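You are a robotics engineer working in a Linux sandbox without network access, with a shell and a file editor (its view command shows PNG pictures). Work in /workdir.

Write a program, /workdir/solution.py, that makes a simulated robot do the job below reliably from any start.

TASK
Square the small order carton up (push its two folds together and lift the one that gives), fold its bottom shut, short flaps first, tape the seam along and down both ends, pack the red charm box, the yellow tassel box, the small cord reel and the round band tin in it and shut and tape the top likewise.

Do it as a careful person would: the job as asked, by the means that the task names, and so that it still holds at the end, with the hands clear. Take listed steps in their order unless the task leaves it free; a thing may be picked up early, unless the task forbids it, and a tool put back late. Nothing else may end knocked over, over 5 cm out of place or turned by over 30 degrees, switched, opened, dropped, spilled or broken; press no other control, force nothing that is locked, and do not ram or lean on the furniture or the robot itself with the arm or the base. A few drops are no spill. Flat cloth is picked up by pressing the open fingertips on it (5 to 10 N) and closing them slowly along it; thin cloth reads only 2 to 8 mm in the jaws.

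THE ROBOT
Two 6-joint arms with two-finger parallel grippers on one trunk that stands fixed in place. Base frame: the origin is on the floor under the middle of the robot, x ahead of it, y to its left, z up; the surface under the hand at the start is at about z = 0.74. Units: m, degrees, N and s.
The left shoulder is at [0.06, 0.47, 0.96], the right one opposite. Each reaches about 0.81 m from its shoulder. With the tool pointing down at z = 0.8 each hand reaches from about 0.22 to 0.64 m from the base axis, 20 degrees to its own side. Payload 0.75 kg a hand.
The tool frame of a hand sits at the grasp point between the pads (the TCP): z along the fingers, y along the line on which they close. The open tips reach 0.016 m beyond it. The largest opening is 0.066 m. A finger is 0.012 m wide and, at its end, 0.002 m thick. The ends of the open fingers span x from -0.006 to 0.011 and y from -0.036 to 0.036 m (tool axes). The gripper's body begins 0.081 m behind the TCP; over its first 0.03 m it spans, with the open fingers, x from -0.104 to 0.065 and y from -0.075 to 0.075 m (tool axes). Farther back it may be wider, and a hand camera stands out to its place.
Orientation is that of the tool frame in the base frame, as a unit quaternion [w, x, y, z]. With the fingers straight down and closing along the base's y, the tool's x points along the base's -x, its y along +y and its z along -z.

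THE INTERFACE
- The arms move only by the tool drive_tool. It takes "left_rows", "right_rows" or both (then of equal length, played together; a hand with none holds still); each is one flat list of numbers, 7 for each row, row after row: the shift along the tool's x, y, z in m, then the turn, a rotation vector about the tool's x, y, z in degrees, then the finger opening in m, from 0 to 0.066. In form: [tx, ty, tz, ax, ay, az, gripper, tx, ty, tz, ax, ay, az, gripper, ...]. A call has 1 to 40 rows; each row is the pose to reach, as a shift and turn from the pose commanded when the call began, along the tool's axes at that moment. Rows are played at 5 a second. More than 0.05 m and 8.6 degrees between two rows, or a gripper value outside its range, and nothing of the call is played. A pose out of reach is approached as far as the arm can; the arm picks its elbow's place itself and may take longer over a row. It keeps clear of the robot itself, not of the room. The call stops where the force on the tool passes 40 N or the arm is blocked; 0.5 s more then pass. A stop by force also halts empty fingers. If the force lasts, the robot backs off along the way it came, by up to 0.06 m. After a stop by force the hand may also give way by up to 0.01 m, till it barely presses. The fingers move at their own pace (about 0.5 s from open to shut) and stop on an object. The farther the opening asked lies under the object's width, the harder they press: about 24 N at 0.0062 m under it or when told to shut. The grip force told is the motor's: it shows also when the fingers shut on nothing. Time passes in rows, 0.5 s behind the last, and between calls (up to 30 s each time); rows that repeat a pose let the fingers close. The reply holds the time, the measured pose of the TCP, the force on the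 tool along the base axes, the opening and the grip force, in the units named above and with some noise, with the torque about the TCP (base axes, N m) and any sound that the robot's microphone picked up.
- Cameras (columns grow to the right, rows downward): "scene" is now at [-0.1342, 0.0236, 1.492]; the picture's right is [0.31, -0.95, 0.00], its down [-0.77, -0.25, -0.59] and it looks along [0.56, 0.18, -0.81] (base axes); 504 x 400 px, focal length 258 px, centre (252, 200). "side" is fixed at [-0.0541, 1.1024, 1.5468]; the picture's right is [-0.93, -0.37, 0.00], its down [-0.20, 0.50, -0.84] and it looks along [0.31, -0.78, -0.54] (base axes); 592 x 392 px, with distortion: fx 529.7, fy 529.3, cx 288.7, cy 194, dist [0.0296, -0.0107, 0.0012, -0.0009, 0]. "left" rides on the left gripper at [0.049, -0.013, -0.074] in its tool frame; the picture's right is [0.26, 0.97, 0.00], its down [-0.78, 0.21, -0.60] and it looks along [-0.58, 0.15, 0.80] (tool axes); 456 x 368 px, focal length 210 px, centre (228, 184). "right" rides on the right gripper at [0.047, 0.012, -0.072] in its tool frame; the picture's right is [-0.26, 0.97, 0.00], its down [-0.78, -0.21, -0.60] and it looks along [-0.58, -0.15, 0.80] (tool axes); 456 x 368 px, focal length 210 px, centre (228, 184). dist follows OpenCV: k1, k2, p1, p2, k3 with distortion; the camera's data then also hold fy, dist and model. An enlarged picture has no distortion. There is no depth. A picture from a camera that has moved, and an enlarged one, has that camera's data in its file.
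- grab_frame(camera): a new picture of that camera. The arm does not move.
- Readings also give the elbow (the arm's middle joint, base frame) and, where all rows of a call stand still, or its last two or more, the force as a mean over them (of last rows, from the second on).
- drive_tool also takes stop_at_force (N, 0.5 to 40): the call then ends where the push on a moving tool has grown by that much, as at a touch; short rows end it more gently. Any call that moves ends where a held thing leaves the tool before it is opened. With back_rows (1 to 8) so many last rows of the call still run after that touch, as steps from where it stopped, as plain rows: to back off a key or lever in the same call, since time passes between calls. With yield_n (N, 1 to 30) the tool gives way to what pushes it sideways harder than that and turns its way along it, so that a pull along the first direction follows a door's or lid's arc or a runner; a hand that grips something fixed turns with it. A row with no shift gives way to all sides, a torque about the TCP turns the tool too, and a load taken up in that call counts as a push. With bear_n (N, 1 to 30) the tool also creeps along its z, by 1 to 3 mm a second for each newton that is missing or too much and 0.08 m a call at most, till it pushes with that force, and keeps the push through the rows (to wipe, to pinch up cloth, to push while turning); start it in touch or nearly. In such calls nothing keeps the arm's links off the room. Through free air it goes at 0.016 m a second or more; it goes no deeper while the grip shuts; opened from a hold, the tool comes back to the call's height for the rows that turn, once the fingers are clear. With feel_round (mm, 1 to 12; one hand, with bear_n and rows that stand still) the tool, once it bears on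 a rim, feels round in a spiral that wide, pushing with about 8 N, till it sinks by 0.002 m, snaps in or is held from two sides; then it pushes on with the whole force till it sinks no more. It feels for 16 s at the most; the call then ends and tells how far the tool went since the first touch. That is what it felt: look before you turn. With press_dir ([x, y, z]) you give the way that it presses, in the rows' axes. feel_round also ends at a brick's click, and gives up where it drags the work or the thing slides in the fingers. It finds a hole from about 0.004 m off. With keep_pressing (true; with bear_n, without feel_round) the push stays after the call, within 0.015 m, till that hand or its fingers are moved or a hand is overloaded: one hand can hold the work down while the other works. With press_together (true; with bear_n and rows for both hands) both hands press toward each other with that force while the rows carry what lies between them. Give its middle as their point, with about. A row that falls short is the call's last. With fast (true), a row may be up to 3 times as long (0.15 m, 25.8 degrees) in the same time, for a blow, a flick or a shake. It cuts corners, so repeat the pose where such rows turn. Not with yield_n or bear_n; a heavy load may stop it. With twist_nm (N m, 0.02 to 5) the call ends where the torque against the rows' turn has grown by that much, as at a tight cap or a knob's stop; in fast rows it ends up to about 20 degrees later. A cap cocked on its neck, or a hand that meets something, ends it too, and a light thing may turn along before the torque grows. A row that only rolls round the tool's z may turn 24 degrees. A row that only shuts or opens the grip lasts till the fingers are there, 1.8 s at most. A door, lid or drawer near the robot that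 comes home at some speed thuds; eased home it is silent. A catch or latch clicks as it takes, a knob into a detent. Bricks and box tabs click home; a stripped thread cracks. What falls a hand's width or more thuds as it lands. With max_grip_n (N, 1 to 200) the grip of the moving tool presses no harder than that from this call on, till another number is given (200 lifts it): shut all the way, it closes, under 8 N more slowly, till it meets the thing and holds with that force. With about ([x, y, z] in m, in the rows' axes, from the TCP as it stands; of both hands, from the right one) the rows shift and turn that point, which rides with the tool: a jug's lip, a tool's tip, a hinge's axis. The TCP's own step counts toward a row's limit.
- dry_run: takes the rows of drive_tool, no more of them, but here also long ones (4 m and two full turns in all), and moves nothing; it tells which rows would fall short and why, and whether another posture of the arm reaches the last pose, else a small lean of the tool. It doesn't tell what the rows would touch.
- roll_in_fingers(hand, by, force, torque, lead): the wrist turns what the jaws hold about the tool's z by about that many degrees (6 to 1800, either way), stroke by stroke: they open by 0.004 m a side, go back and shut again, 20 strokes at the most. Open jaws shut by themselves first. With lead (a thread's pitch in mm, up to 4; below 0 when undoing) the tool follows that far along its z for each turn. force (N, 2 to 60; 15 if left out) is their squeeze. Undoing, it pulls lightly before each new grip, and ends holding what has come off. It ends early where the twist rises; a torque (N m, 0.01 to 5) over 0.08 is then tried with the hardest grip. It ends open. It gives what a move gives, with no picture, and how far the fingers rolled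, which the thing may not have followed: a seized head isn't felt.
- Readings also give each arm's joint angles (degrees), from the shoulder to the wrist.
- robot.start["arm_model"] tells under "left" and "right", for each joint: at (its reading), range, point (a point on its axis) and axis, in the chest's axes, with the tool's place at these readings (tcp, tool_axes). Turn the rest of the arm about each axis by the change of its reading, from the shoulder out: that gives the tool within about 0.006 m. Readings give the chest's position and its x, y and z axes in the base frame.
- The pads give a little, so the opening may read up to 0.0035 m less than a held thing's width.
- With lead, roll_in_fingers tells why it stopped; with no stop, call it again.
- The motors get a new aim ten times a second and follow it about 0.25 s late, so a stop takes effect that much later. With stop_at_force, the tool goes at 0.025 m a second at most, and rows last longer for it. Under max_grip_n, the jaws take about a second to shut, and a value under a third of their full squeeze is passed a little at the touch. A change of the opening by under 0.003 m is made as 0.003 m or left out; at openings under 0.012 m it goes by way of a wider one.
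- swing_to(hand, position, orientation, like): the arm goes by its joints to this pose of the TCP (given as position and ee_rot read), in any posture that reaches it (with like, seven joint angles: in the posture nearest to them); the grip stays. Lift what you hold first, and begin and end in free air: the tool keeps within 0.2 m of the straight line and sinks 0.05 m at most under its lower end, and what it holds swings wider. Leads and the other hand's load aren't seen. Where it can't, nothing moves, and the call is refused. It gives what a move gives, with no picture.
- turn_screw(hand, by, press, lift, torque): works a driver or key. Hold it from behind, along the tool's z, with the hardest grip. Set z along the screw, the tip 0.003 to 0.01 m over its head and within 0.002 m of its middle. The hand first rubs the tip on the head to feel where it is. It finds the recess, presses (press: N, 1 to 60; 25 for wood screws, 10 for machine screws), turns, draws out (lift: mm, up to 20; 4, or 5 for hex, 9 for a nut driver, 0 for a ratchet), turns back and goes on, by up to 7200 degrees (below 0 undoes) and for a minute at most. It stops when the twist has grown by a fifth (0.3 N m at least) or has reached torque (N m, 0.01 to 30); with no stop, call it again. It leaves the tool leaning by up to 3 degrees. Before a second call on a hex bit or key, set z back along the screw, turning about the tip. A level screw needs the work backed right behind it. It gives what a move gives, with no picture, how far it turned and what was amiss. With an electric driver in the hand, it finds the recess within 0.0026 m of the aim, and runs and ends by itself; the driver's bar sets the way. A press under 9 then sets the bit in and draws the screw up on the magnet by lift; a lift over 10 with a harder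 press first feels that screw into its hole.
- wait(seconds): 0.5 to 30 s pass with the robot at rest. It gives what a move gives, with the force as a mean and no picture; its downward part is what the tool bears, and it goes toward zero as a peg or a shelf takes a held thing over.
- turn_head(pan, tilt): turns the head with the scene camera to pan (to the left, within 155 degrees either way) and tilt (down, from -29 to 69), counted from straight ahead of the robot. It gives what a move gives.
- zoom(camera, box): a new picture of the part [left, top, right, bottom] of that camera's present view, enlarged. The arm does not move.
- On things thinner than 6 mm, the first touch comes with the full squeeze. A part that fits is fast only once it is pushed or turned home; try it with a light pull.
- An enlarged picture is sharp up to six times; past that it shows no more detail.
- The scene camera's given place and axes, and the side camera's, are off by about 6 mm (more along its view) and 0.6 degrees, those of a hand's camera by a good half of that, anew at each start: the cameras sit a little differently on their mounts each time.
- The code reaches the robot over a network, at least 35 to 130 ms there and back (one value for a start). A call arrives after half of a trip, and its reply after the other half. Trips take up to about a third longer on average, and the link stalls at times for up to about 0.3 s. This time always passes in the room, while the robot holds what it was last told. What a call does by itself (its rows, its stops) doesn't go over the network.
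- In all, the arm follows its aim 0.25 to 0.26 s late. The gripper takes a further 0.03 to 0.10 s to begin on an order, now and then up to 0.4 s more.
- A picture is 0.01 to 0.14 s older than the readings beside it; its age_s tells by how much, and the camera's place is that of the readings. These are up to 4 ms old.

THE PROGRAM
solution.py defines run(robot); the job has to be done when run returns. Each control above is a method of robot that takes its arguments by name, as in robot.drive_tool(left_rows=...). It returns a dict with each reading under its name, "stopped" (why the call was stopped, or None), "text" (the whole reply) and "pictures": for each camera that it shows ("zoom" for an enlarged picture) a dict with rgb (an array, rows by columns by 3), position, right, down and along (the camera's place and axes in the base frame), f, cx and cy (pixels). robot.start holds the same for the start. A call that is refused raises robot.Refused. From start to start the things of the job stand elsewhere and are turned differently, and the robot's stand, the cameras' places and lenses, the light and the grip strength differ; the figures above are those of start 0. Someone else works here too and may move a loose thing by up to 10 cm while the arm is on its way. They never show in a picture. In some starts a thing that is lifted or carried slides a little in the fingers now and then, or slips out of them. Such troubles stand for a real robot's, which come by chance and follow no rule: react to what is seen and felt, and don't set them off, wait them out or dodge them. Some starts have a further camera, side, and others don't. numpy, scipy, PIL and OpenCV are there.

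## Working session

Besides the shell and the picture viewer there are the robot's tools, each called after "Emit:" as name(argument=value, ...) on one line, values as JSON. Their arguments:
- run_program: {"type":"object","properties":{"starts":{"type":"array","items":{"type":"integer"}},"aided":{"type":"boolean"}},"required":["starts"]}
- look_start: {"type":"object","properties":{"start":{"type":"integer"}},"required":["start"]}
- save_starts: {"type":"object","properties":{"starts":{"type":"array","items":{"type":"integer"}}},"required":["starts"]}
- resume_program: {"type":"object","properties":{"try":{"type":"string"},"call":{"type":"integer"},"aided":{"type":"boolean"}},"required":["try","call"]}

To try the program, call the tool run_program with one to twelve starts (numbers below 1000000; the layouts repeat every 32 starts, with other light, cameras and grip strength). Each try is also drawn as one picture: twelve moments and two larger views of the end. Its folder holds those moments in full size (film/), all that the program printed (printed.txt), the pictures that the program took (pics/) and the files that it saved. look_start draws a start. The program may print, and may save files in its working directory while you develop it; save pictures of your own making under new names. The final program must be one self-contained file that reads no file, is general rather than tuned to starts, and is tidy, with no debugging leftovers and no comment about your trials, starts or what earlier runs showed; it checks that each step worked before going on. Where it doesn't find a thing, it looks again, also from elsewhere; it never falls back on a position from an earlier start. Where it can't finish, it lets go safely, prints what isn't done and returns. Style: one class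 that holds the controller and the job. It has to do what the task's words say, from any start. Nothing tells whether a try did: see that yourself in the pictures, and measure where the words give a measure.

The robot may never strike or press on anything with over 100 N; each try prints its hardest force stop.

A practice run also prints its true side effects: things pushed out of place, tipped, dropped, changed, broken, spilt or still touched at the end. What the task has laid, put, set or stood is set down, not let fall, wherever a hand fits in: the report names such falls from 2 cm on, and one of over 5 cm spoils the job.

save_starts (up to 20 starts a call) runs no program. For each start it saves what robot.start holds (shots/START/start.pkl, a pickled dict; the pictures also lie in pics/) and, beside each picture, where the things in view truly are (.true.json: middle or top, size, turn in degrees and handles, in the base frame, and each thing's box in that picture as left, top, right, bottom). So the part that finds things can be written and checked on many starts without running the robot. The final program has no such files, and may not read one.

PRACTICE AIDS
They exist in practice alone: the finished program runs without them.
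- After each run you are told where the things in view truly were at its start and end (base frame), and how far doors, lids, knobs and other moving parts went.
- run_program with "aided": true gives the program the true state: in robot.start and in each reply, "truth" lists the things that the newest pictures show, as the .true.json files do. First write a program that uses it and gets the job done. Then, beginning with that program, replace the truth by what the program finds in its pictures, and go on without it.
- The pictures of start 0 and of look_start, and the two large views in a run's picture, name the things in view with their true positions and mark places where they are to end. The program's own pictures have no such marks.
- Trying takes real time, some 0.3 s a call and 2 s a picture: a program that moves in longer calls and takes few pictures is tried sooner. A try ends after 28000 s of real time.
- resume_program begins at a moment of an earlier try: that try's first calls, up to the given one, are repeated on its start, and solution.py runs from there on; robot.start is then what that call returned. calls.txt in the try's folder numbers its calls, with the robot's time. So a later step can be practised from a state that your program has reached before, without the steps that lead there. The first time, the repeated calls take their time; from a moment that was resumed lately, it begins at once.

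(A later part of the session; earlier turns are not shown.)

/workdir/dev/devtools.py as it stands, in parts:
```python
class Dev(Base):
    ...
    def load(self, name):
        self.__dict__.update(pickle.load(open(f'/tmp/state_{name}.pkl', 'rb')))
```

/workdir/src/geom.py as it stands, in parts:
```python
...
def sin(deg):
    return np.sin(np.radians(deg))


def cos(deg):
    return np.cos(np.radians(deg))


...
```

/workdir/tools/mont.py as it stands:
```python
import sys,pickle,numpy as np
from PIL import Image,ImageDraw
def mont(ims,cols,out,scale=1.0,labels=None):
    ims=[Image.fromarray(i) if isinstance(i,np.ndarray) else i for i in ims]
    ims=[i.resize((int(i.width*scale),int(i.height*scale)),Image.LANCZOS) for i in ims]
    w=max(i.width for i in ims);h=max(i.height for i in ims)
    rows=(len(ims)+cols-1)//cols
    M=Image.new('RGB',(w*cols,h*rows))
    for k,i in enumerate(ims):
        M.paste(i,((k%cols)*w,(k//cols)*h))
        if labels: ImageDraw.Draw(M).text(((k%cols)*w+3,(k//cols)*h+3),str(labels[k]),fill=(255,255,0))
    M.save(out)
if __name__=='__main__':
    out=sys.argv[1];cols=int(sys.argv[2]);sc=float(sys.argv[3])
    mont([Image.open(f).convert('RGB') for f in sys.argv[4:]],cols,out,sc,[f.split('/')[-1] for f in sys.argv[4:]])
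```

```bash
cd /workdir && for f in e14 e15 e16 e21 e22 e25; do echo "##### $f"; cat dev/$f.py; done; echo; cat tools/chk.py
```

```text
##### e14

def sin(a): return np.sin(np.radians(a))
def cos(a): return np.cos(np.radians(a))
def run(robot):
    j = Dev(robot)
    j.call('turn_head', pan=3, tilt=50); j.views={}
    x0,yl,yr=.432,.255,-.155
    def look():
        j.peek('scene',[.4,.05,.87],.36); j.angles()
    def L(tip,t,F=np.zeros(3)):
        R=turn(X,-t)@frame(-Z,X)
        return (*loaded('left',tip-.016*R[:,2],R,F,tip),.05)
    def Rt(tip,psi,t,F=np.zeros(3)):
        R=turn(Z,psi)@turn(X,t)@DOWN
        return (*loaded('right',tip-.016*R[:,2]+R[:,1]*.033+Y*.008*sin(psi),R,F,tip),.066)
    def tip(h): p,R=j.pose(h); return p+.016*R[:,2]-(.033*R[:,1] if h=='right' else 0)
    a={'left':vec(x0,yl+.018,.76),'right':vec(x0,yr-.012,.76)}
    j.go(left=L(a['left']+Z*.08,16),right=Rt(a['right']+Z*.08,-85,22))
    j.go(left=L(a['left'],16),right=Rt(a['right'],-85,22))
    for h in HANDS:
        j.go(step=.004,stop_at_force=3,**{h:(j.cmd[h][0]-Z*.04,None)})
        a[h][2]=tip(h)[2]
    a['left'][1]=yl+.006; a['right'][1]=yr
    j.go(step=.008,hold=1,left=L(a['left'],16,vec(0,-20,-3)),right=Rt(a['right'],-85,22,vec(0,20,-3))); j.st('in')
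    a={h:vec(x0,tip(h)[1]+(.008 if h=='right' else 0),a[h][2]) for h in HANDS}; print(a)
    def shift(th): return vec(0,np.interp(th,[22,65],[0,-.115]),0)
    def push(th):
        d=unit(vec(0,.24+.17*cos(th),-.17*sin(th))); return d*min(20,3.4/(sin(th)*d[1]+cos(th)*d[2]))
    def both(th):
        tl=np.interp(th,[48,85],[16,46]); F=push(th)
        return (L(a['left']+shift(th)+Z*(.006*(sin(tl)-sin(16))+np.interp(th,[15,25],[0,.002])),tl,vec(0,-F[1],np.interp(th,[15,25],[-2,0]))),
                Rt(a['right']+shift(th)+vec(0,.17*(1-cos(th)),.17*sin(th)+np.interp(th,[40,85],[.002,-.018])),np.interp(th,[25,70],[-85,0]),np.interp(th,[60,85],[22,30]),F))
    def arc(ths):
        w=[both(th) for th in ths]
        j.go(step=.012,hold=1,left=[k[0] for k in w],right=[k[1] for k in w]); j.st(str(ths[-1])); look()
    arc([6,12,17,22]); arc([30,40,50]); arc([60,70]); arc([78,85])
    j.save('a')
    R=j.cmd['right'][1]
    j.go(hold=7,right=(None,None),bear_n=8,press_dir=list(R.T@-Z),keep_pressing=True); j.st('pressed'); look()
    p=j.cmd['left'][0]
    j.go(step=.02,left=[(p+vec(0,.02,.015),None),(p+vec(0,.12,.2),None)]); j.st('left off'); look()
    j.save('b')
##### e15

def sin(a): return np.sin(np.radians(a))
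def cos(a): return np.cos(np.radians(a))
def run(robot):
    j = Dev(robot); j.load('sq')
    def look():
        j.peek('scene',[.4,.05,.87],.36); j.angles()
    p,R=j.pose('right'); j.cmd['right']=(p+vec(0,.005,-.003),R)
    t0=p+.016*R[:,2]-.033*R[:,1]; rho=t0[2]-.742; print(t0,rho)
    def Rt(th,t,dz=0):
        R=turn(X,t)@DOWN
        tip=t0+vec(0,-rho*cos(th)+.005,rho*(sin(th)-1)+dz)
        return (tip-.016*R[:,2]+R[:,1]*.033,R)
    for ths in ([96,102,108,114],[122,130,140],[150,160]):
        j.go(step=.01,hold=1,right=[Rt(th,np.interp(th,[90,114,140],[30,30,35]),-.004) for th in ths]); j.st(str(ths[-1])); look()
    for ths in ([150,140,130,120],[110,100,90],[80,70,60,50]):
        j.go(step=.01,hold=1,right=[Rt(th,35,.01) for th in ths]); j.st(str(ths[-1])); look()
    j.go(right=(j.cmd['right'][0]+vec(0,-.05,.05),None)); look()
    j.call('wait',seconds=20); look()
    j.save('c')
##### e16

def sin(a): return np.sin(np.radians(a))
def cos(a): return np.cos(np.radians(a))
def run(robot):
    j = Dev(robot); j.load('free')
    def look():
        j.peek('scene',[.4,.03,.9],.36); j.angles()
    def clamp(c,B,off,lean,F,out=0):
        n,u,w=B.T; r={}
        for h in HANDS:
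            s=SIDE[h]; z=-s*u*cos(lean)+n*sin(lean); R=frame(z,np.cross(z,-n))
            tip=c+s*u*(.1235+out+.006*sin(lean))+off*w
            r[h]=(*loaded(h,tip-.016*z,R,-s*u*F,tip),.066 if h=="left" else 0.0)
        return r
    def go(ws,**kw): return j.go(**{h:[w[h] for w in ws] for h in HANDS},**kw)
    c=vec(.4505,.0535,.8285); B=turn(Z,1)
    go([clamp(c+Z*.1,B,.04,0,0,.05),clamp(c,B,.04,0,0,.02)]); j.st('pre')
    go([clamp(c,B,.04,0,8)],step=.008,hold=1); j.st('clamp')
    go([clamp(c+Z*.135,B,.04,0,10)],step=.02); j.st('lift')
    d=vec(.40,.0,.876)
    go([clamp(c+Z*.135+(d+Z*.08-c-Z*.135)*a/90,turn(Y,a),.04,np.interp(a,[75,90],[0,5]),10) for a in (15,30,45,60,75,90)]); j.st('rolled'); look()
    B=turn(Y,90)
    go([clamp(d,B,.04,15,5)],step=.008,hold=1); j.st('down'); look()
    go([clamp(d,B,.04,15,0,.03)],step=.012); j.st('free'); look()
    j.save('up')
    zr=.9265
    cc=(np.array(j.T['left wall']['centre'])+j.T['right wall']['centre'])/2 if 0 else np.array(j.T['small order carton']['centre'])+turn(Z,j.T['small order carton']['yaw']+90)@X*.0865; Q=turn(Z,j.T['small order carton']['yaw']+90); print(cc)
    def short(phi,t,r=.05,out=0.003):
        w={}
        for h in HANDS:
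            s=SIDE[h]; z=vec(0,-s*sin(t),-cos(t)); R=frame(z,np.cross(z,Z))
            tip=vec(cc[0],cc[1],zr)+Q@(vec(0,s*.12,0)+r*vec(0,-s*sin(phi),cos(phi))+out*vec(0,s*cos(phi),sin(phi)))
            w[h]=(tip-.016*z,R,0.0)
        return w
    go([short(0,65,out=.035)]); j.st('pre')
    go([short(p,np.interp(p,[0,110],[65,28])) for p in (0,15,30,45,60,75,90)],step=.012,hold=1); j.st('90'); look()
    go([short(p,np.interp(p,[0,110],[65,28])) for p in (100,110,120,130,140)],step=.008,hold=3); j.st('140'); look()
    go([short(110,28),short(70,28),short(50,28,.08)],step=.015); j.st('off'); look()
    j.call('wait',seconds=10); look()
    j.save('short')
##### e21

def gunR(t, lean):
    u=-(Z*cos(lean)+t*sin(lean)); w=np.cross(Z,t); return np.column_stack([u,np.cross(w,u),w])
def run(robot):
    j = Dev(robot)
    cc=vec(.397,-.002,.9265); Q=turn(Z,-1)
    for h in HANDS:
        s=SIDE[h]; t=28; phi=50; z=vec(0,-s*sin(t),-cos(t)); R=frame(z,np.cross(z,Z))
        tip=cc+Q@(vec(0,s*.12,0)+.08*vec(0,-s*sin(phi),cos(phi))+.003*vec(0,s*cos(phi),sin(phi)))
        j.cmd[h]=(tip-.016*z,R)
    def look():
        j.peek('scene',[.4,-.03,.92],.3); j.angles()
    j.views={}
    def go(ws,**kw): return j.go(**{h:[w[h] for w in ws] for h in HANDS},**kw)
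    def at(tip,R,g=0.0): return (tip-.016*R[:,2],R,g)
    def spin(c,yaw,f,out=0,dz=0):
        u=heading(yaw); n=heading(yaw-90)
        return {h:at(c+SIDE[h]*(.09*u+(.0915+out)*n)+Z*dz,aim(-SIDE[h]*90-22*(1-f),62)) for h in HANDS}
    c0=vec(.397,-.002,.89); c1=vec(.41,-.07,.89)
    go([{h:(j.cmd[h][0]+vec(0,SIDE[h]*.1,.06),None) for h in HANDS},spin(c0,89,0,.03,.15),spin(c0,89,0,.025)]); j.st('pre')
    go([spin(c0+(c1-c0)*f,89+52*f,f*.65) for f in np.linspace(0,1,10)],step=.015,hold=1); j.st('turned')
    go([spin(c1,141,.65,.04)]); look()
    T=j.T['small order carton']; yaw=T['yaw']+180; cc=vec(*T['centre'][:2],.9265)+heading(yaw-90)*.0865; print(cc,yaw)
    n=heading(yaw-90); u=heading(yaw)
    def tip(h,phi,r,out,du=0.0):
        s=SIDE[h]; e=-s*n*sin(phi)+Z*cos(phi); m=s*n*cos(phi)+Z*sin(phi)
        return cc+s*n*.0865+Z*.0035+u*(.04+du)+e*r+m*out,m
    def tool(h,phi): return aim(-88,np.interp(phi,[0,90],[58,42]),180) if h=='left' else aim(80,np.interp(phi,[0,90],[62,45]))
    def push(h,phi,F=0,r=.062,out=.003,du=0.0):
        t,m=tip(h,phi,r,out,du); R=tool(h,phi)
        return (*loaded(h,t-.016*R[:,2],R,-m*F,t),0.0)
    def brace(h,F=0,out=.003): return push(h,0,F,-.012,out)
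    def fix(**kw): j.go(**kw); j.settle({h:(w[-1] if isinstance(w,list) else w)[:2] for h,w in kw.items()},tries=1)
    q=ik('left',*push('left',0,out=.05)[:2],vec(-30,10,110,-70,40,0)); print(q,j.joints('left'))
    j.go(left=(j.cmd['left'][0]+vec(0,.05,.08),None)); j.glide(left=[q])
    PH=(0,10,20,30,45,60,75,88)
    go([{'left':push('left',0,out=.02),'right':brace('right',out=.02)}]); j.st('pre')
    j.go(step=.012,hold=3,left=[push('left',p,6) for p in PH],right=[brace('right',6*cos(p)) for p in PH]); j.st('a'); look()
    j.go(left=[push('left',60),push('left',30,out=.02),brace('left',out=.02)],right=[brace('right',out=.02),push('right',0,out=.02)]); j.st('pre'); look()
    j.go(step=.012,hold=1,right=[push('right',p,6,du=-.02*p/88) for p in PH]+[push('right',90,10,du=-.02)],left=[brace('left',6*cos(p)) for p in PH]); j.st('b'); look()
    def both(phi,F=0,out=.003,roll=None):
        t,m=tip('left',phi,.06,out,.01); R=tool('left',phi)
        k=np.sign(R[:,1]@n); R=R@turn(Z,1*k*np.sign(R[2,0])*np.interp(phi,[30,90],[45,0]))
        p=t-.016*R[:,2]-k*.033*R[:,1]
        return (*loaded('left',p,R,-m*F,t),.066)
    w=both(30,out=.02); print('second finger dz',(w[1][:,1]*-np.sign(tool('left',30)[:,1]@n))[2])
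    j.go(left=[brace('left',out=.03),push('left',0,out=.05),w]); j.st('pre'); look()
    j.go(step=.012,hold=1,left=[both(p,F) for p,F in ((40,0),(55,2),(70,4),(85,6),(90,10),(90,16))]); j.st('both'); look()
    j.cc,j.yaw=cc,yaw
    j.go(right=[(j.cmd['right'][0]+Z*.06-n*.03,None)]); j.st('right off'); look()
    j.save('held')
    beta,tu,tz=22,-.070,.75
    t={'centre':[.461,-.338,.769],'yaw':5}
    G=turn(Z,t['yaw']); roll=vec(*t['centre'][:2],0)+G@vec(.0345,.009,0)
    R=G@frame(vec(sin(beta),0,-cos(beta)),-Y)
    p=roll+G@vec(tu,-.026,tz)-.016*R[:,2]
    q=ik('right',p+Z*.15,R,vec(20,0,120,0,30,-160)); print(q,j.joints('right'))
    j.gap['right']=.045
    j.glide(right=[ik('right',vec(.40,-.28,1.0),DOWN,vec(20,0,120,0,30,0)),q])
    j.settle({'right':(p+Z*.045,R)})
    j.go(step=.02,right=(j.cmd['right'][0]-Z*.045,None)); j.settle({'right':(p,R)},tries=2); j.st('at %d'%beta,['right'])
    j.go(right=(None,None,0.0),hold=3); j.st('shut',['right'])
    c=j.cmd['right'][0]
    j.go(step=.02,right=(c+Z*.15,None),hold=3); j.st('lift',['right'])
    j.peek('scene',[.46,-.34,.9],.2); t=j.T['red tape gun']; print('gun','red tape gun' in j.seen,t); j.grab('right')
    G=turn(Z,t['yaw'])@turn(Y,t['tilt']); roller=vec(*t['centre'])+G@vec(.1415,-.053,0)
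    p,R=j.pose('right'); RG=G.T@R; GRIP=G.T@(p-roller); print('grip',GRIP,rotvec(RG@turn(Z,180)@DOWN.T))
    j.RG,j.GRIP=RG,GRIP
    j.save('picked')
    def gun(r,a): G=gunR(u,a); return (r+G@GRIP,G@RG)
    q=ik('right',*gun(cc-u*.18+Z*.03,0),vec(25,0,90,35,40,-40)); print(q, j.joints('right')); q0=j.joints('right')
    q1=ik('right',vec(.42,-.33,1.13),R,q0); print(q1)
    j.glide(right=[q1,q]); j.st('swung',['right']); print(j.now['right_joint angles'])
    j.settle({'right':gun(cc-u*.17-Z*.055,0)}); j.st('ready'); look(); j.grab('right'); j.grab('left')
    j.peek('side',cc,.25)
    j.save('gun')
##### e22

def gunR(t, lean):
    u=-(Z*cos(lean)+t*sin(lean)); w=np.cross(Z,t); return np.column_stack([u,np.cross(w,u),w])
def run(robot):
    j = Dev(robot); j.load('gun')
    def look():
        j.peek('scene',[.4,-.07,.92],.25); j.angles()
    def where():
        T=j.T['small order carton']; yaw=T['yaw']+180
        return vec(*T['centre'][:2],.9265)+heading(yaw-90)*.0865,heading(yaw),heading(yaw-90),yaw
    cc,u,n,yaw=where()
    def gun(r,a): G=gunR(u,a); return (r+G@j.GRIP,G@j.RG)
    j.go(right=gun(cc-u*.17-Z*.055,0))
    p=j.cmd['left'][0]
    j.go(step=.015,left=[(p+Z*.05+n*.01,None),(p+Z*.11+n*.01,None)]); look()
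    cc,u,n,yaw=where()
    def tent(phi,F=0,dz=0):
        R=aim(yaw+180,32,180); t=cc+u*.05+Z*(.0035+.064*cos(phi)+.002+dz)
        return (*loaded('left',t-.016*R[:,2],R,-Z*F,t),min(.066,2*(.0865-.064*sin(phi))))
    q=ik('left',*tent(50,dz=.06)[:2],vec(-65,15,90,30,40,-50)); print(q,j.joints('left'))
    j.glide(left=[q]); j.settle({'left':tent(50,dz=.03)[:2]}); j.st('over'); look()
    j.go(step=.008,hold=1,left=[tent(p,F) for p,F in ((50,0),(60,3),(75,6),(90,10),(90,14))]); j.st('tent'); look()
    cc,u,n,yaw=where(); j.where=where()
    j.settle({'right':gun(cc-u*.15-Z*.055,0)}); j.st('ready',['right']); j.peek('side',cc-u*.12,.1); j.angles()
    j.save('tape')
    c=j.cmd['right'][0]
    for d in (.012,.024,.036):
        j.go(step=.006,hold=1,right=(c+u*d,None)); j.st('in',['right'])
    look()
    c=j.cmd['right'][0]
    for d in (.03,.06):
        j.go(step=.006,hold=1,right=(c+Z*d,None)); j.st('up',['right'])
    look()
    c=j.cmd['right'][0]
    j.go(step=.006,hold=1,right=[(c+Z*.015+u*.005,None),(c+Z*.005+u*.02,None),(c-Z*.005+u*.04,None)]); j.st('over',['right']); look()
    j.go(step=.006,hold=1,right=[(c-Z*.01+u*.08,None)]); j.st('along',['right']); look(); j.peek('side',cc-u*.08,.12)
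    j.save('tape2')
##### e25

def gunR(t, lean):
    u=-(Z*cos(lean)+t*sin(lean)); w=np.cross(Z,t); return np.column_stack([u,np.cross(w,u),w])
def run(robot):
    j = Dev(robot); j.load('tape')
    cc,u,n,yaw=j.where
    def look():
        j.peek('scene',[.36,-.07,.92],.22); j.angles()
    def gun(r,a,F=np.zeros(3)): G=gunR(u,a); return loaded('right',r+G@j.GRIP,G@j.RG,F,r)
    def rep(tag):
        p,R=j.pose('right'); G=R@j.RG.T; r=p-G@j.GRIP-cc; F=j.force('right'); M=vec(*j.now['right_moment'])
        print(j.calls,tag,'roller u%.3f n%.3f z%.3f lean %.1f  Fu%.1f Fn%.1f Fz%.1f Mn%.2f Mu%.2f gap%.1f'%(r@u,r@n,r[2],np.degrees(np.arcsin(-G[:,0]@u)),F@u,F@n,F[2],M@n,M@u,j.now['right_finger_gap']*1000),j.now['stopped'] or '')
    c=cc+n*.003
    j.go(right=gun(c-u*.145-Z*.075,-5)); rep('pre')
    j.go(step=.01,hold=1,right=[gun(c-u*.134-Z*.06,-5,u*8),gun(c-u*.134-Z*.0,-3,u*8),gun(c-u*.134+Z*.02,0,u*4),gun(c-u*.13+Z*.045,3)]); rep('air')
    c=cc+n*.008
    j.go(step=.01,hold=1,right=[gun(c-u*.11+Z*.04,3),gun(c-u*.105+Z*.015,0,-Z*10)]); rep('down')
    for k,F in enumerate((10,5)):
        j.go(step=.01,hold=1,right=[gun(c+u*(-.105+.04*(k+1))+Z*.015,0,-Z*F+u*2)]); rep(F)
    j.peek('side',cc-u*.08,.12); j.angles()
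    p=j.cmd['left'][0]; R=aim(-88,45,180); t=cc+n*.075+Z*.003
    j.go(left=[(p+Z*.05+u*.02,None,0.0),(p+Z*.06+n*.1+u*.02,None)]); look()
    j.glide(left=[ik('left',t-.016*R[:,2]+Z*.03,R,vec(-55,15,90,-30,50,50))])
    j.go(step=.01,hold=1,left=loaded('left',t-.016*R[:,2],R,-Z*12,t)); j.st('hold',['left'])
    j.go(step=.012,hold=1,right=[gun(c+u*x+Z*.015,a,-Z*8+u*2) for x,a in ((0,5),(.05,12),(.11,20))]); rep('top'); look()
    j.save('end')
    j.go(step=.01,hold=1,right=[gun(c+u*.135+Z*.02,30),gun(c+u*.145+Z*.01,58),gun(c+u*.14-Z*.008,60)]); rep('round'); look()
    j.go(step=.01,hold=1,right=[gun(c+u*.134-Z*.012,60,-u*8)]); rep('press')
    j.go(step=.01,hold=1,right=[gun(c+u*.134-Z*.055,60,-u*8)]); rep('down'); look()
    for a in (50,40,30,20):
        j.go(step=.01,hold=1,right=[gun(c+u*(.134+max(0,.0284*sin(69-a)-.012))-Z*.055,a,-u*8)]); rep('cut%d'%a)
        if 'heard: snap' in j.now['text']: break
    look()
    j.go(step=.01,hold=1,right=[gun(c+u*.18-Z*.055,a),gun(c+u*.18+Z*.05,a)]); rep('away'); look()
    j.save('cut')

"""offline clearance checker: exec after geom.py"""
import itertools
np.set_printoptions(precision=0,suppress=True,linewidth=220)
def _box(lo,hi,d=.008):
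    g=np.array(list(itertools.product(*[np.linspace(a,b,max(2,int((b-a)/d)+1)) for a,b in zip(lo,hi)])))
    return g[(np.isclose(g,lo)|np.isclose(g,hi)).any(1)]
def parts(h,gap):
    y=-SIDE[h]*.013
    fin=[(x,s*(gap/2+yy),z) for s in (-1,1) for z in np.arange(-.08,-.012,.008) for x in (-.006-(.016-z)*.2,0,.006+(.016-z)*.1) for yy in (0,.002+(.016-z)*.3)]
    return dict(rail=_box((-.018,-.075,-.125),(.018,.075,-.081)),d405=_box((-.104,-.022,-.13),(-.06,.022,-.085)),stalk=_box((-.06,-.015,-.135),(-.018,.015,-.105)),
                cam=_box((.038,y-.01,-.09),(.062,y+.01,-.068)),body=_box((-.028,-.035,-.21),(.028,.035,-.125)),fing=np.array(fin))
def plates(cc,yaw,short=(0,0),long=(0,0)):
    u,n=heading(yaw),heading(yaw-90); P={}
    for s,a,b in ((1,short[0],long[0]),(-1,short[1],long[1])):
        P['endw%+d'%s]=(cc+s*u*.12-Z*.05,np.column_stack([u,n,Z]),vec(.002,.085,.05))
        P['sidew%+d'%s]=(cc+s*n*.085-Z*.05,np.column_stack([u,n,Z]),vec(.12,.002,.05))
        e=-s*u*sin(a)+Z*cos(a); P['short%+d'%s]=(cc+s*u*.12+e*.043,np.column_stack([e,n,np.cross(e,n)]),vec(.043,.082,.002))
        e=-s*n*sin(b)+Z*cos(b); P['long%+d'%s]=(cc+s*n*.0865+Z*.0035+e*.043,np.column_stack([e,u,np.cross(e,u)]),vec(.043,.12,.002))
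    P['table']=block((.1,-1,0),(1,1,.74)); P['plat']=block((-.4,-1,0),(.18,1,.83))
    return P
def cloud(h,w): return {k:w.p+v@w.R.T for k,v in parts(h,w.gap or 0).items()}
def report(tag,h,w,P,other=None):
    q=posture(h,w.p,w.R); C=cloud(h,w); o=[]
    for k,v in C.items():
        d={m:box_distance(v,b).min() for m,b in P.items()}
        if other is not None: d['hand']=np.linalg.norm(v[::3,None]-np.vstack(list(cloud(OTHER[h],other).values()))[None,::3],axis=-1).min()
        m=min(d,key=d.get)
        if d[m]<(.006 if k=='fing' else .025): o.append(f'{k}-{m} {d[m]*1000:.0f}')
    print(tag,h[0],q,'slack %.0f'%slack(q),'xmax %.2f'%max(v[:,0].max() for v in C.values()),', '.join(o))
```

```bash
cd /workdir && python3 -c "
import json
for t in json.load(open('shots/0/pics/000_scene.true.json')) if False else []: pass
import glob
print(glob.glob('shots/0/*')+glob.glob('shots/0/pics/*'))
f=[g for g in glob.glob('shots/0/**/*scene*.true.json',recursive=True)][0]
d=json.load(open(f))
for t in (d if isinstance(d,list) else d.get('things',d)): print({k:v for k,v in t.items() if k!='box'})
"; cat tools/rect.py tools/tail.sh tools/out.sh tools/last.sh; ls runs/043_start33 runs/043_start33/pics
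```

```text
['shots/0/start.pkl', 'shots/0/pics', 'shots/0/pics/000_scene.png', 'shots/0/pics/000_left.json', 'shots/0/pics/000_left.png', 'shots/0/pics/000_side.true.json', 'shots/0/pics/000_scene.json', 'shots/0/pics/000_scene.true.json', 'shots/0/pics/000_right.true.json', 'shots/0/pics/000_right.png', 'shots/0/pics/000_left.true.json', 'shots/0/pics/000_side.json', 'shots/0/pics/000_right.json', 'shots/0/pics/000_side.png']
{'name': 'small order carton', 'centre': [0.432, 0.135, 0.742], 'size': [0.24, 0.101, 0.004], 'yaw': -90.0, 'tilt': 0, 'foot_top_z': [0.74, 0.743]}
{'name': 'red charm box', 'centre': [0.384, 0.394, 0.758], 'size': [0.11, 0.052, 0.036], 'yaw': -149.0, 'tilt': 0, 'foot_top_z': [0.74, 0.776]}
{'name': 'small order carton inside', 'top': [0.387, 0.135, 0.828], 'size': [0.228, 0.158], 'yaw': -90.0}
{'name': 'yellow tassel box', 'centre': [0.562, 0.394, 0.756], 'size': [0.125, 0.045, 0.032], 'yaw': 148.0, 'tilt': 0, 'foot_top_z': [0.74, 0.772]}
{'name': 'small cord reel', 'centre': [0.285, -0.196, 0.759], 'size': [0.054, 0.054, 0.038], 'yaw': 19.0, 'tilt': 0, 'foot_top_z': [0.74, 0.778]}
{'name': 'round band tin', 'centre': [0.524, -0.213, 0.755], 'size': [0.054, 0.054, 0.03], 'yaw': 101.0, 'tilt': 0, 'foot_top_z': [0.74, 0.77]}
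{'name': 'small order carton left bottom flap', 'centre': [0.342, 0.17, 0.749], 'handles': [[0.307, 0.143, 0.75]], 'moves': 'turns', 'axis': [0.0, -1.0, 0.03], 'pivot': [0.385, 0.17, 0.749], 'now': 0.0, 'shut_open': [90.0, 0.0]}
{'name': 'small order carton left wall', 'centre': [0.432, 0.17, 0.749], 'moves': 'turns', 'axis': [-1.0, 0.0, 0.0], 'pivot': [0.432, 0.085, 0.75], 'now': 2.0, 'shut_open': [90.0, 0.0]}
{'name': 'small order carton front bottom flap', 'centre': [0.338, 0.135, 0.742], 'handles': [[0.303, 0.174, 0.742]], 'moves': 'turns', 'axis': [0.0, 1.0, 0.0], 'pivot': [0.381, 0.135, 0.742], 'now': 0.0, 'shut_open': [90.0, 0.0]}
{'name': 'small order carton back bottom flap', 'centre': [0.338, -0.035, 0.752], 'handles': [[0.303, -0.074, 0.752]], 'moves': 'turns', 'axis': [0.0, -1.0, 0.0], 'pivot': [0.381, -0.035, 0.752], 'now': 0.0, 'shut_open': [90.0, 0.0]}
{'name': 'small order carton left top flap', 'centre': [0.522, 0.17, 0.749], 'handles': [[0.557, 0.17, 0.749]], 'moves': 'turns', 'axis': [0.0, 1.0, -0.03], 'pivot': [0.479, 0.17, 0.749], 'now': 0.0, 'shut_open': [90.0, 0.0]}
{'name': 'small order carton back wall', 'centre': [0.432, -0.035, 0.752], 'moves': 'turns', 'axis': [-1.0, 0.0, 0.0], 'pivot': [0.432, -0.155, 0.75], 'now': 178.0, 'shut_open': [90.0, 0.0]}
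{'name': 'small order carton front top flap', 'centre': [0.526, 0.135, 0.742], 'handles': [[0.561, 0.135, 0.742]], 'moves': 'turns', 'axis': [0.0, -1.0, 0.0], 'pivot': [0.483, 0.135, 0.742], 'now': 0.0, 'shut_open': [90.0, 0.0]}
{'name': 'small order carton back top flap', 'centre': [0.526, -0.035, 0.752], 'handles': [[0.561, -0.035, 0.752]], 'moves': 'turns', 'axis': [0.0, 1.0, 0.0], 'pivot': [0.483, -0.035, 0.752], 'now': 0.0, 'shut_open': [90.0, 0.0]}
import json,numpy as np,cv2
from PIL import Image
def loadpic(f):
    p={k:(np.array(v) if isinstance(v,list) else v) for k,v in json.load(open(f.replace('.png','.json'))).items()}
    p['rgb']=np.array(Image.open(f).convert('RGB'));return p
def project(pic, P):
    d = np.asarray(P, float) - pic['position']; z = d @ pic['along']
    return np.stack([pic['cx'] + pic['f'] * (d @ pic['right']) / z, pic['cy'] + pic['f'] * (d @ pic['down']) / z], -1)
def rect(p,O,u,v,ur,vr,res,grid=0.02):
    U,V=np.meshgrid(np.arange(*ur,res),np.arange(vr[1],vr[0],-res))
    q=project(p,np.array(O)+U[...,None]*u+V[...,None]*v).astype(np.float32)-0.5
    im=cv2.remap(p['rgb'],q[...,0],q[...,1],cv2.INTER_CUBIC)
    g=im.copy()
    for a in np.arange(np.ceil(ur[0]/grid),ur[1]/grid)*grid:
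        x=int((a-ur[0])/res);cv2.line(g,(x,0),(x,im.shape[0]),(0,255,0),1);cv2.putText(im,'%d'%round(a*1000),(x,10),0,.35,(255,255,0))
    for a in np.arange(np.ceil(vr[0]/grid),vr[1]/grid)*grid:
        y=int((vr[1]-a)/res);cv2.line(g,(0,y),(im.shape[1],y),(0,255,0),1);cv2.putText(im,'%d'%round(a*1000),(0,y),0,.35,(255,255,0))
    return cv2.addWeighted(im,.8,g,.2,0)
#!/bin/bash
# montage of the last n pictures of the last run: tail.sh n cols scale
cd /workdir; R=runs/$(ls runs | tail -1); python3 tools/mont.py view/a.png $2 $3 $(ls $R/pics/*.png | grep -v /000_ | sort -t/ -k4 -n | tail -$1); echo $R
#!/bin/bash
cd /workdir; R=runs/$(ls runs | tail -1); sed -n "${1:-1},${2:-\$}p" $R/printed.txt | sed 's/ gun\[.*//' | cut -c1-${3:-210}
#!/bin/bash
# montage of the pictures taken in the last run: last.sh cols scale [first last]
cd /workdir; R=runs/$(ls runs | tail -1); F=$(ls $R/pics/*.png | grep -v /000_ | sed -n "${3:-1},${4:-\$}p"); python3 tools/mont.py view/a.png $1 $2 $F; echo $R
runs/043_start33:
calls.txt
film
film.png
log.pkl
pics
printed.txt
solution.py

runs/043_start33/pics:
000_left.json
000_left.png
000_right.json
000_right.png
000_scene.json
000_scene.png
000_side.json
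000_side.png
005_scene.json
005_scene.png
006_zoom.json
006_zoom.png
007_zoom.json
007_zoom.png
011_zoom.json
011_zoom.png
014_zoom.json
014_zoom.png
020_left.json
020_left.png
024_left.json
024_left.png
026_right.json
026_right.png
028_right.json
028_right.png
032_right.json
032_right.png
```

View /workdir/start0/pics/000_scene.png

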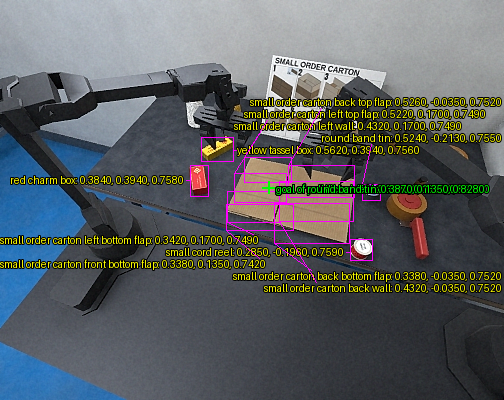

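```bash
cd /workdir && cat > tools/layouts.py <<'E'
import json,glob,numpy as np,pickle
L={}
for s in range(32):
    T={}
    for cam in ('side','left','right','scene'):
        try: d=json.load(open(f'shots/{s}/pics/000_{cam}.true.json'))
        except Exception: continue
        for t in (d if isinstance(d,list) else d['things']): T[t['name'].replace('small order carton ','')]=t
    st=pickle.load(open(f'shots/{s}/start.pkl','rb'))
    L[s]=(T,{k:v for k,v in st.items() if k not in('pictures','arm_model')})
pickle.dump(L,open('dev/layouts.pkl','wb'))
for s,(T,_) in L.items():
    a,b=np.array(T['left wall']['centre']),np.array(T['back wall']['centre']); c=(.17*a+.24*b)/.41; yaw=np.degrees(np.arctan2(*(a-b)[1::-1]))
    r=np.radians(yaw); xm=c[0]-.136*abs(np.sin(r))-.205*abs(np.cos(r))
    o=''
    for k in ('red charm box','yellow tassel box','small cord reel','round band tin','red tape gun'):
        t=T.get(k); o+=' |%3.0f %3.0f'%(t['centre'][0]*100,t['centre'][1]*100)+(' %3.0f'%(t['yaw']%180) if 'box' in k else '') if t else ' |-'
    print('%2d %2.0f %3.0f %3.0f xm%2.0f'%(s,c[0]*100,c[1]*100,yaw,xm*100)+o)
E
python3 tools/layouts.py
```

```text
 0 43   5  90 xm30 | 38  39  31 | 56  39 148 | 28 -20 | 52 -21 |-
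 1 38   5  90 xm25 | 34  33  79 | 46  32  41 | 29 -21 | 40 -22 | 41 -34
 2 46   7  88 xm32 | 38  36 127 | 57  35 171 | 29 -18 | 53 -22 |-
 3 48   0  90 xm35 | 38  30  31 | 58  34  61 | 58 -25 | 44 -26 | 51 -39
 4 31   7  98 xm15 | 31  37   0 | 54  37  78 | 36 -20 | 51 -18 |-
 5 43  -5  90 xm30 | 51  21 163 | 43  36 176 | 36 -34 | 55 -31 |-
 6 48 -13  98 xm31 | 37  22 154 | 51  33  67 | 32 -38 | 58 -36 |-
 7 41  -8 106 xm23 | 35  26 111 | 56  22  19 | 32 -34 | 44 -34 |-
 8 43  -0  91 xm29 | 37  32  68 | 53  28   5 | 64 -32 | 40 -30 |-
 9 38   5  90 xm25 | 35  45  92 | 45  33  96 | 29 -22 | 41 -20 | 41 -34
10 41 -13  95 xm26 | 38  22 102 | 55  15  12 | 36 -38 | 46 -38 | 56 -52
11 46  -8  68 xm25 | 40  20   5 | 53  28 139 | 36 -31 | 59 -31 | 53 -53
12 36   4  89 xm22 | 50  33  43 | 29  39 104 | 38 -19 | 56 -16 | 47 -38
13 41   3 102 xm23 | 39  30  25 | 44  46 153 | 36 -32 | 45 -24 |-
14 48   5  90 xm35 | 36  40  78 | 61  34  61 | 36 -20 | 60 -20 | 51 -34
15 43  -5  90 xm30 | 32  25  58 | 51  35  95 | 34 -30 | 45 -32 |-
16 39   8  96 xm24 | 33  38  36 | 54  35 169 | 29 -21 | 43 -17 |-
17 39  -4  69 xm20 | 39  25  38 | 50  26  87 | 30 -30 | 47 -30 |-
18 37  -3 100 xm20 | 32  23 165 | 60  17 158 | 36 -27 | 48 -27 |-
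19 48   0  90 xm35 | 62  24 173 | 55  41  67 | 41 -28 | 55 -25 |-
20 38   5  90 xm25 | 36  46  10 | 47  34 109 | 28 -22 | 49 -19 | 41 -34
21 38   0  90 xm25 | 31  35 169 | 47  31 116 | 50 -25 | 37 -25 | 41 -39
22 43  -5  90 xm30 | 33  29  89 | 54  22  27 | 33 -31 | 50 -31 |-
23 38   4  84 xm22 | 33  39 154 | 48  42  69 | 48 -22 | 56 -17 |-
24 48 -15  90 xm35 | 35  17 125 | 48  17 112 | 33 -41 | 59 -41 | 51 -54
25 42   4  95 xm27 | 34  36  39 | 55  30 173 | 38 -21 | 50 -20 |-
26 45  -5  91 xm31 | 43  27 112 | 56  28  82 | 36 -33 | 51 -33 |-
27 42  -1  -7 xm20 | 32  33  83 | 48  34 170 | 28 -31 | 40 -32 |-
28 43  10 103 xm25 | 35  40 123 | 60  40  74 | 35 -15 | 50 -17 |-
29 48  -5  90 xm35 | 36  21 143 | 61  26 120 | 35 -30 | 51 -31 |-
30 42   4 112 xm22 | 35  40  72 | 61  36   4 | 34 -26 | 64 -13 |-
31 41  -2  96 xm26 | 38  30  52 | 55  33  67 | 31 -31 | 49 -25 |-
```

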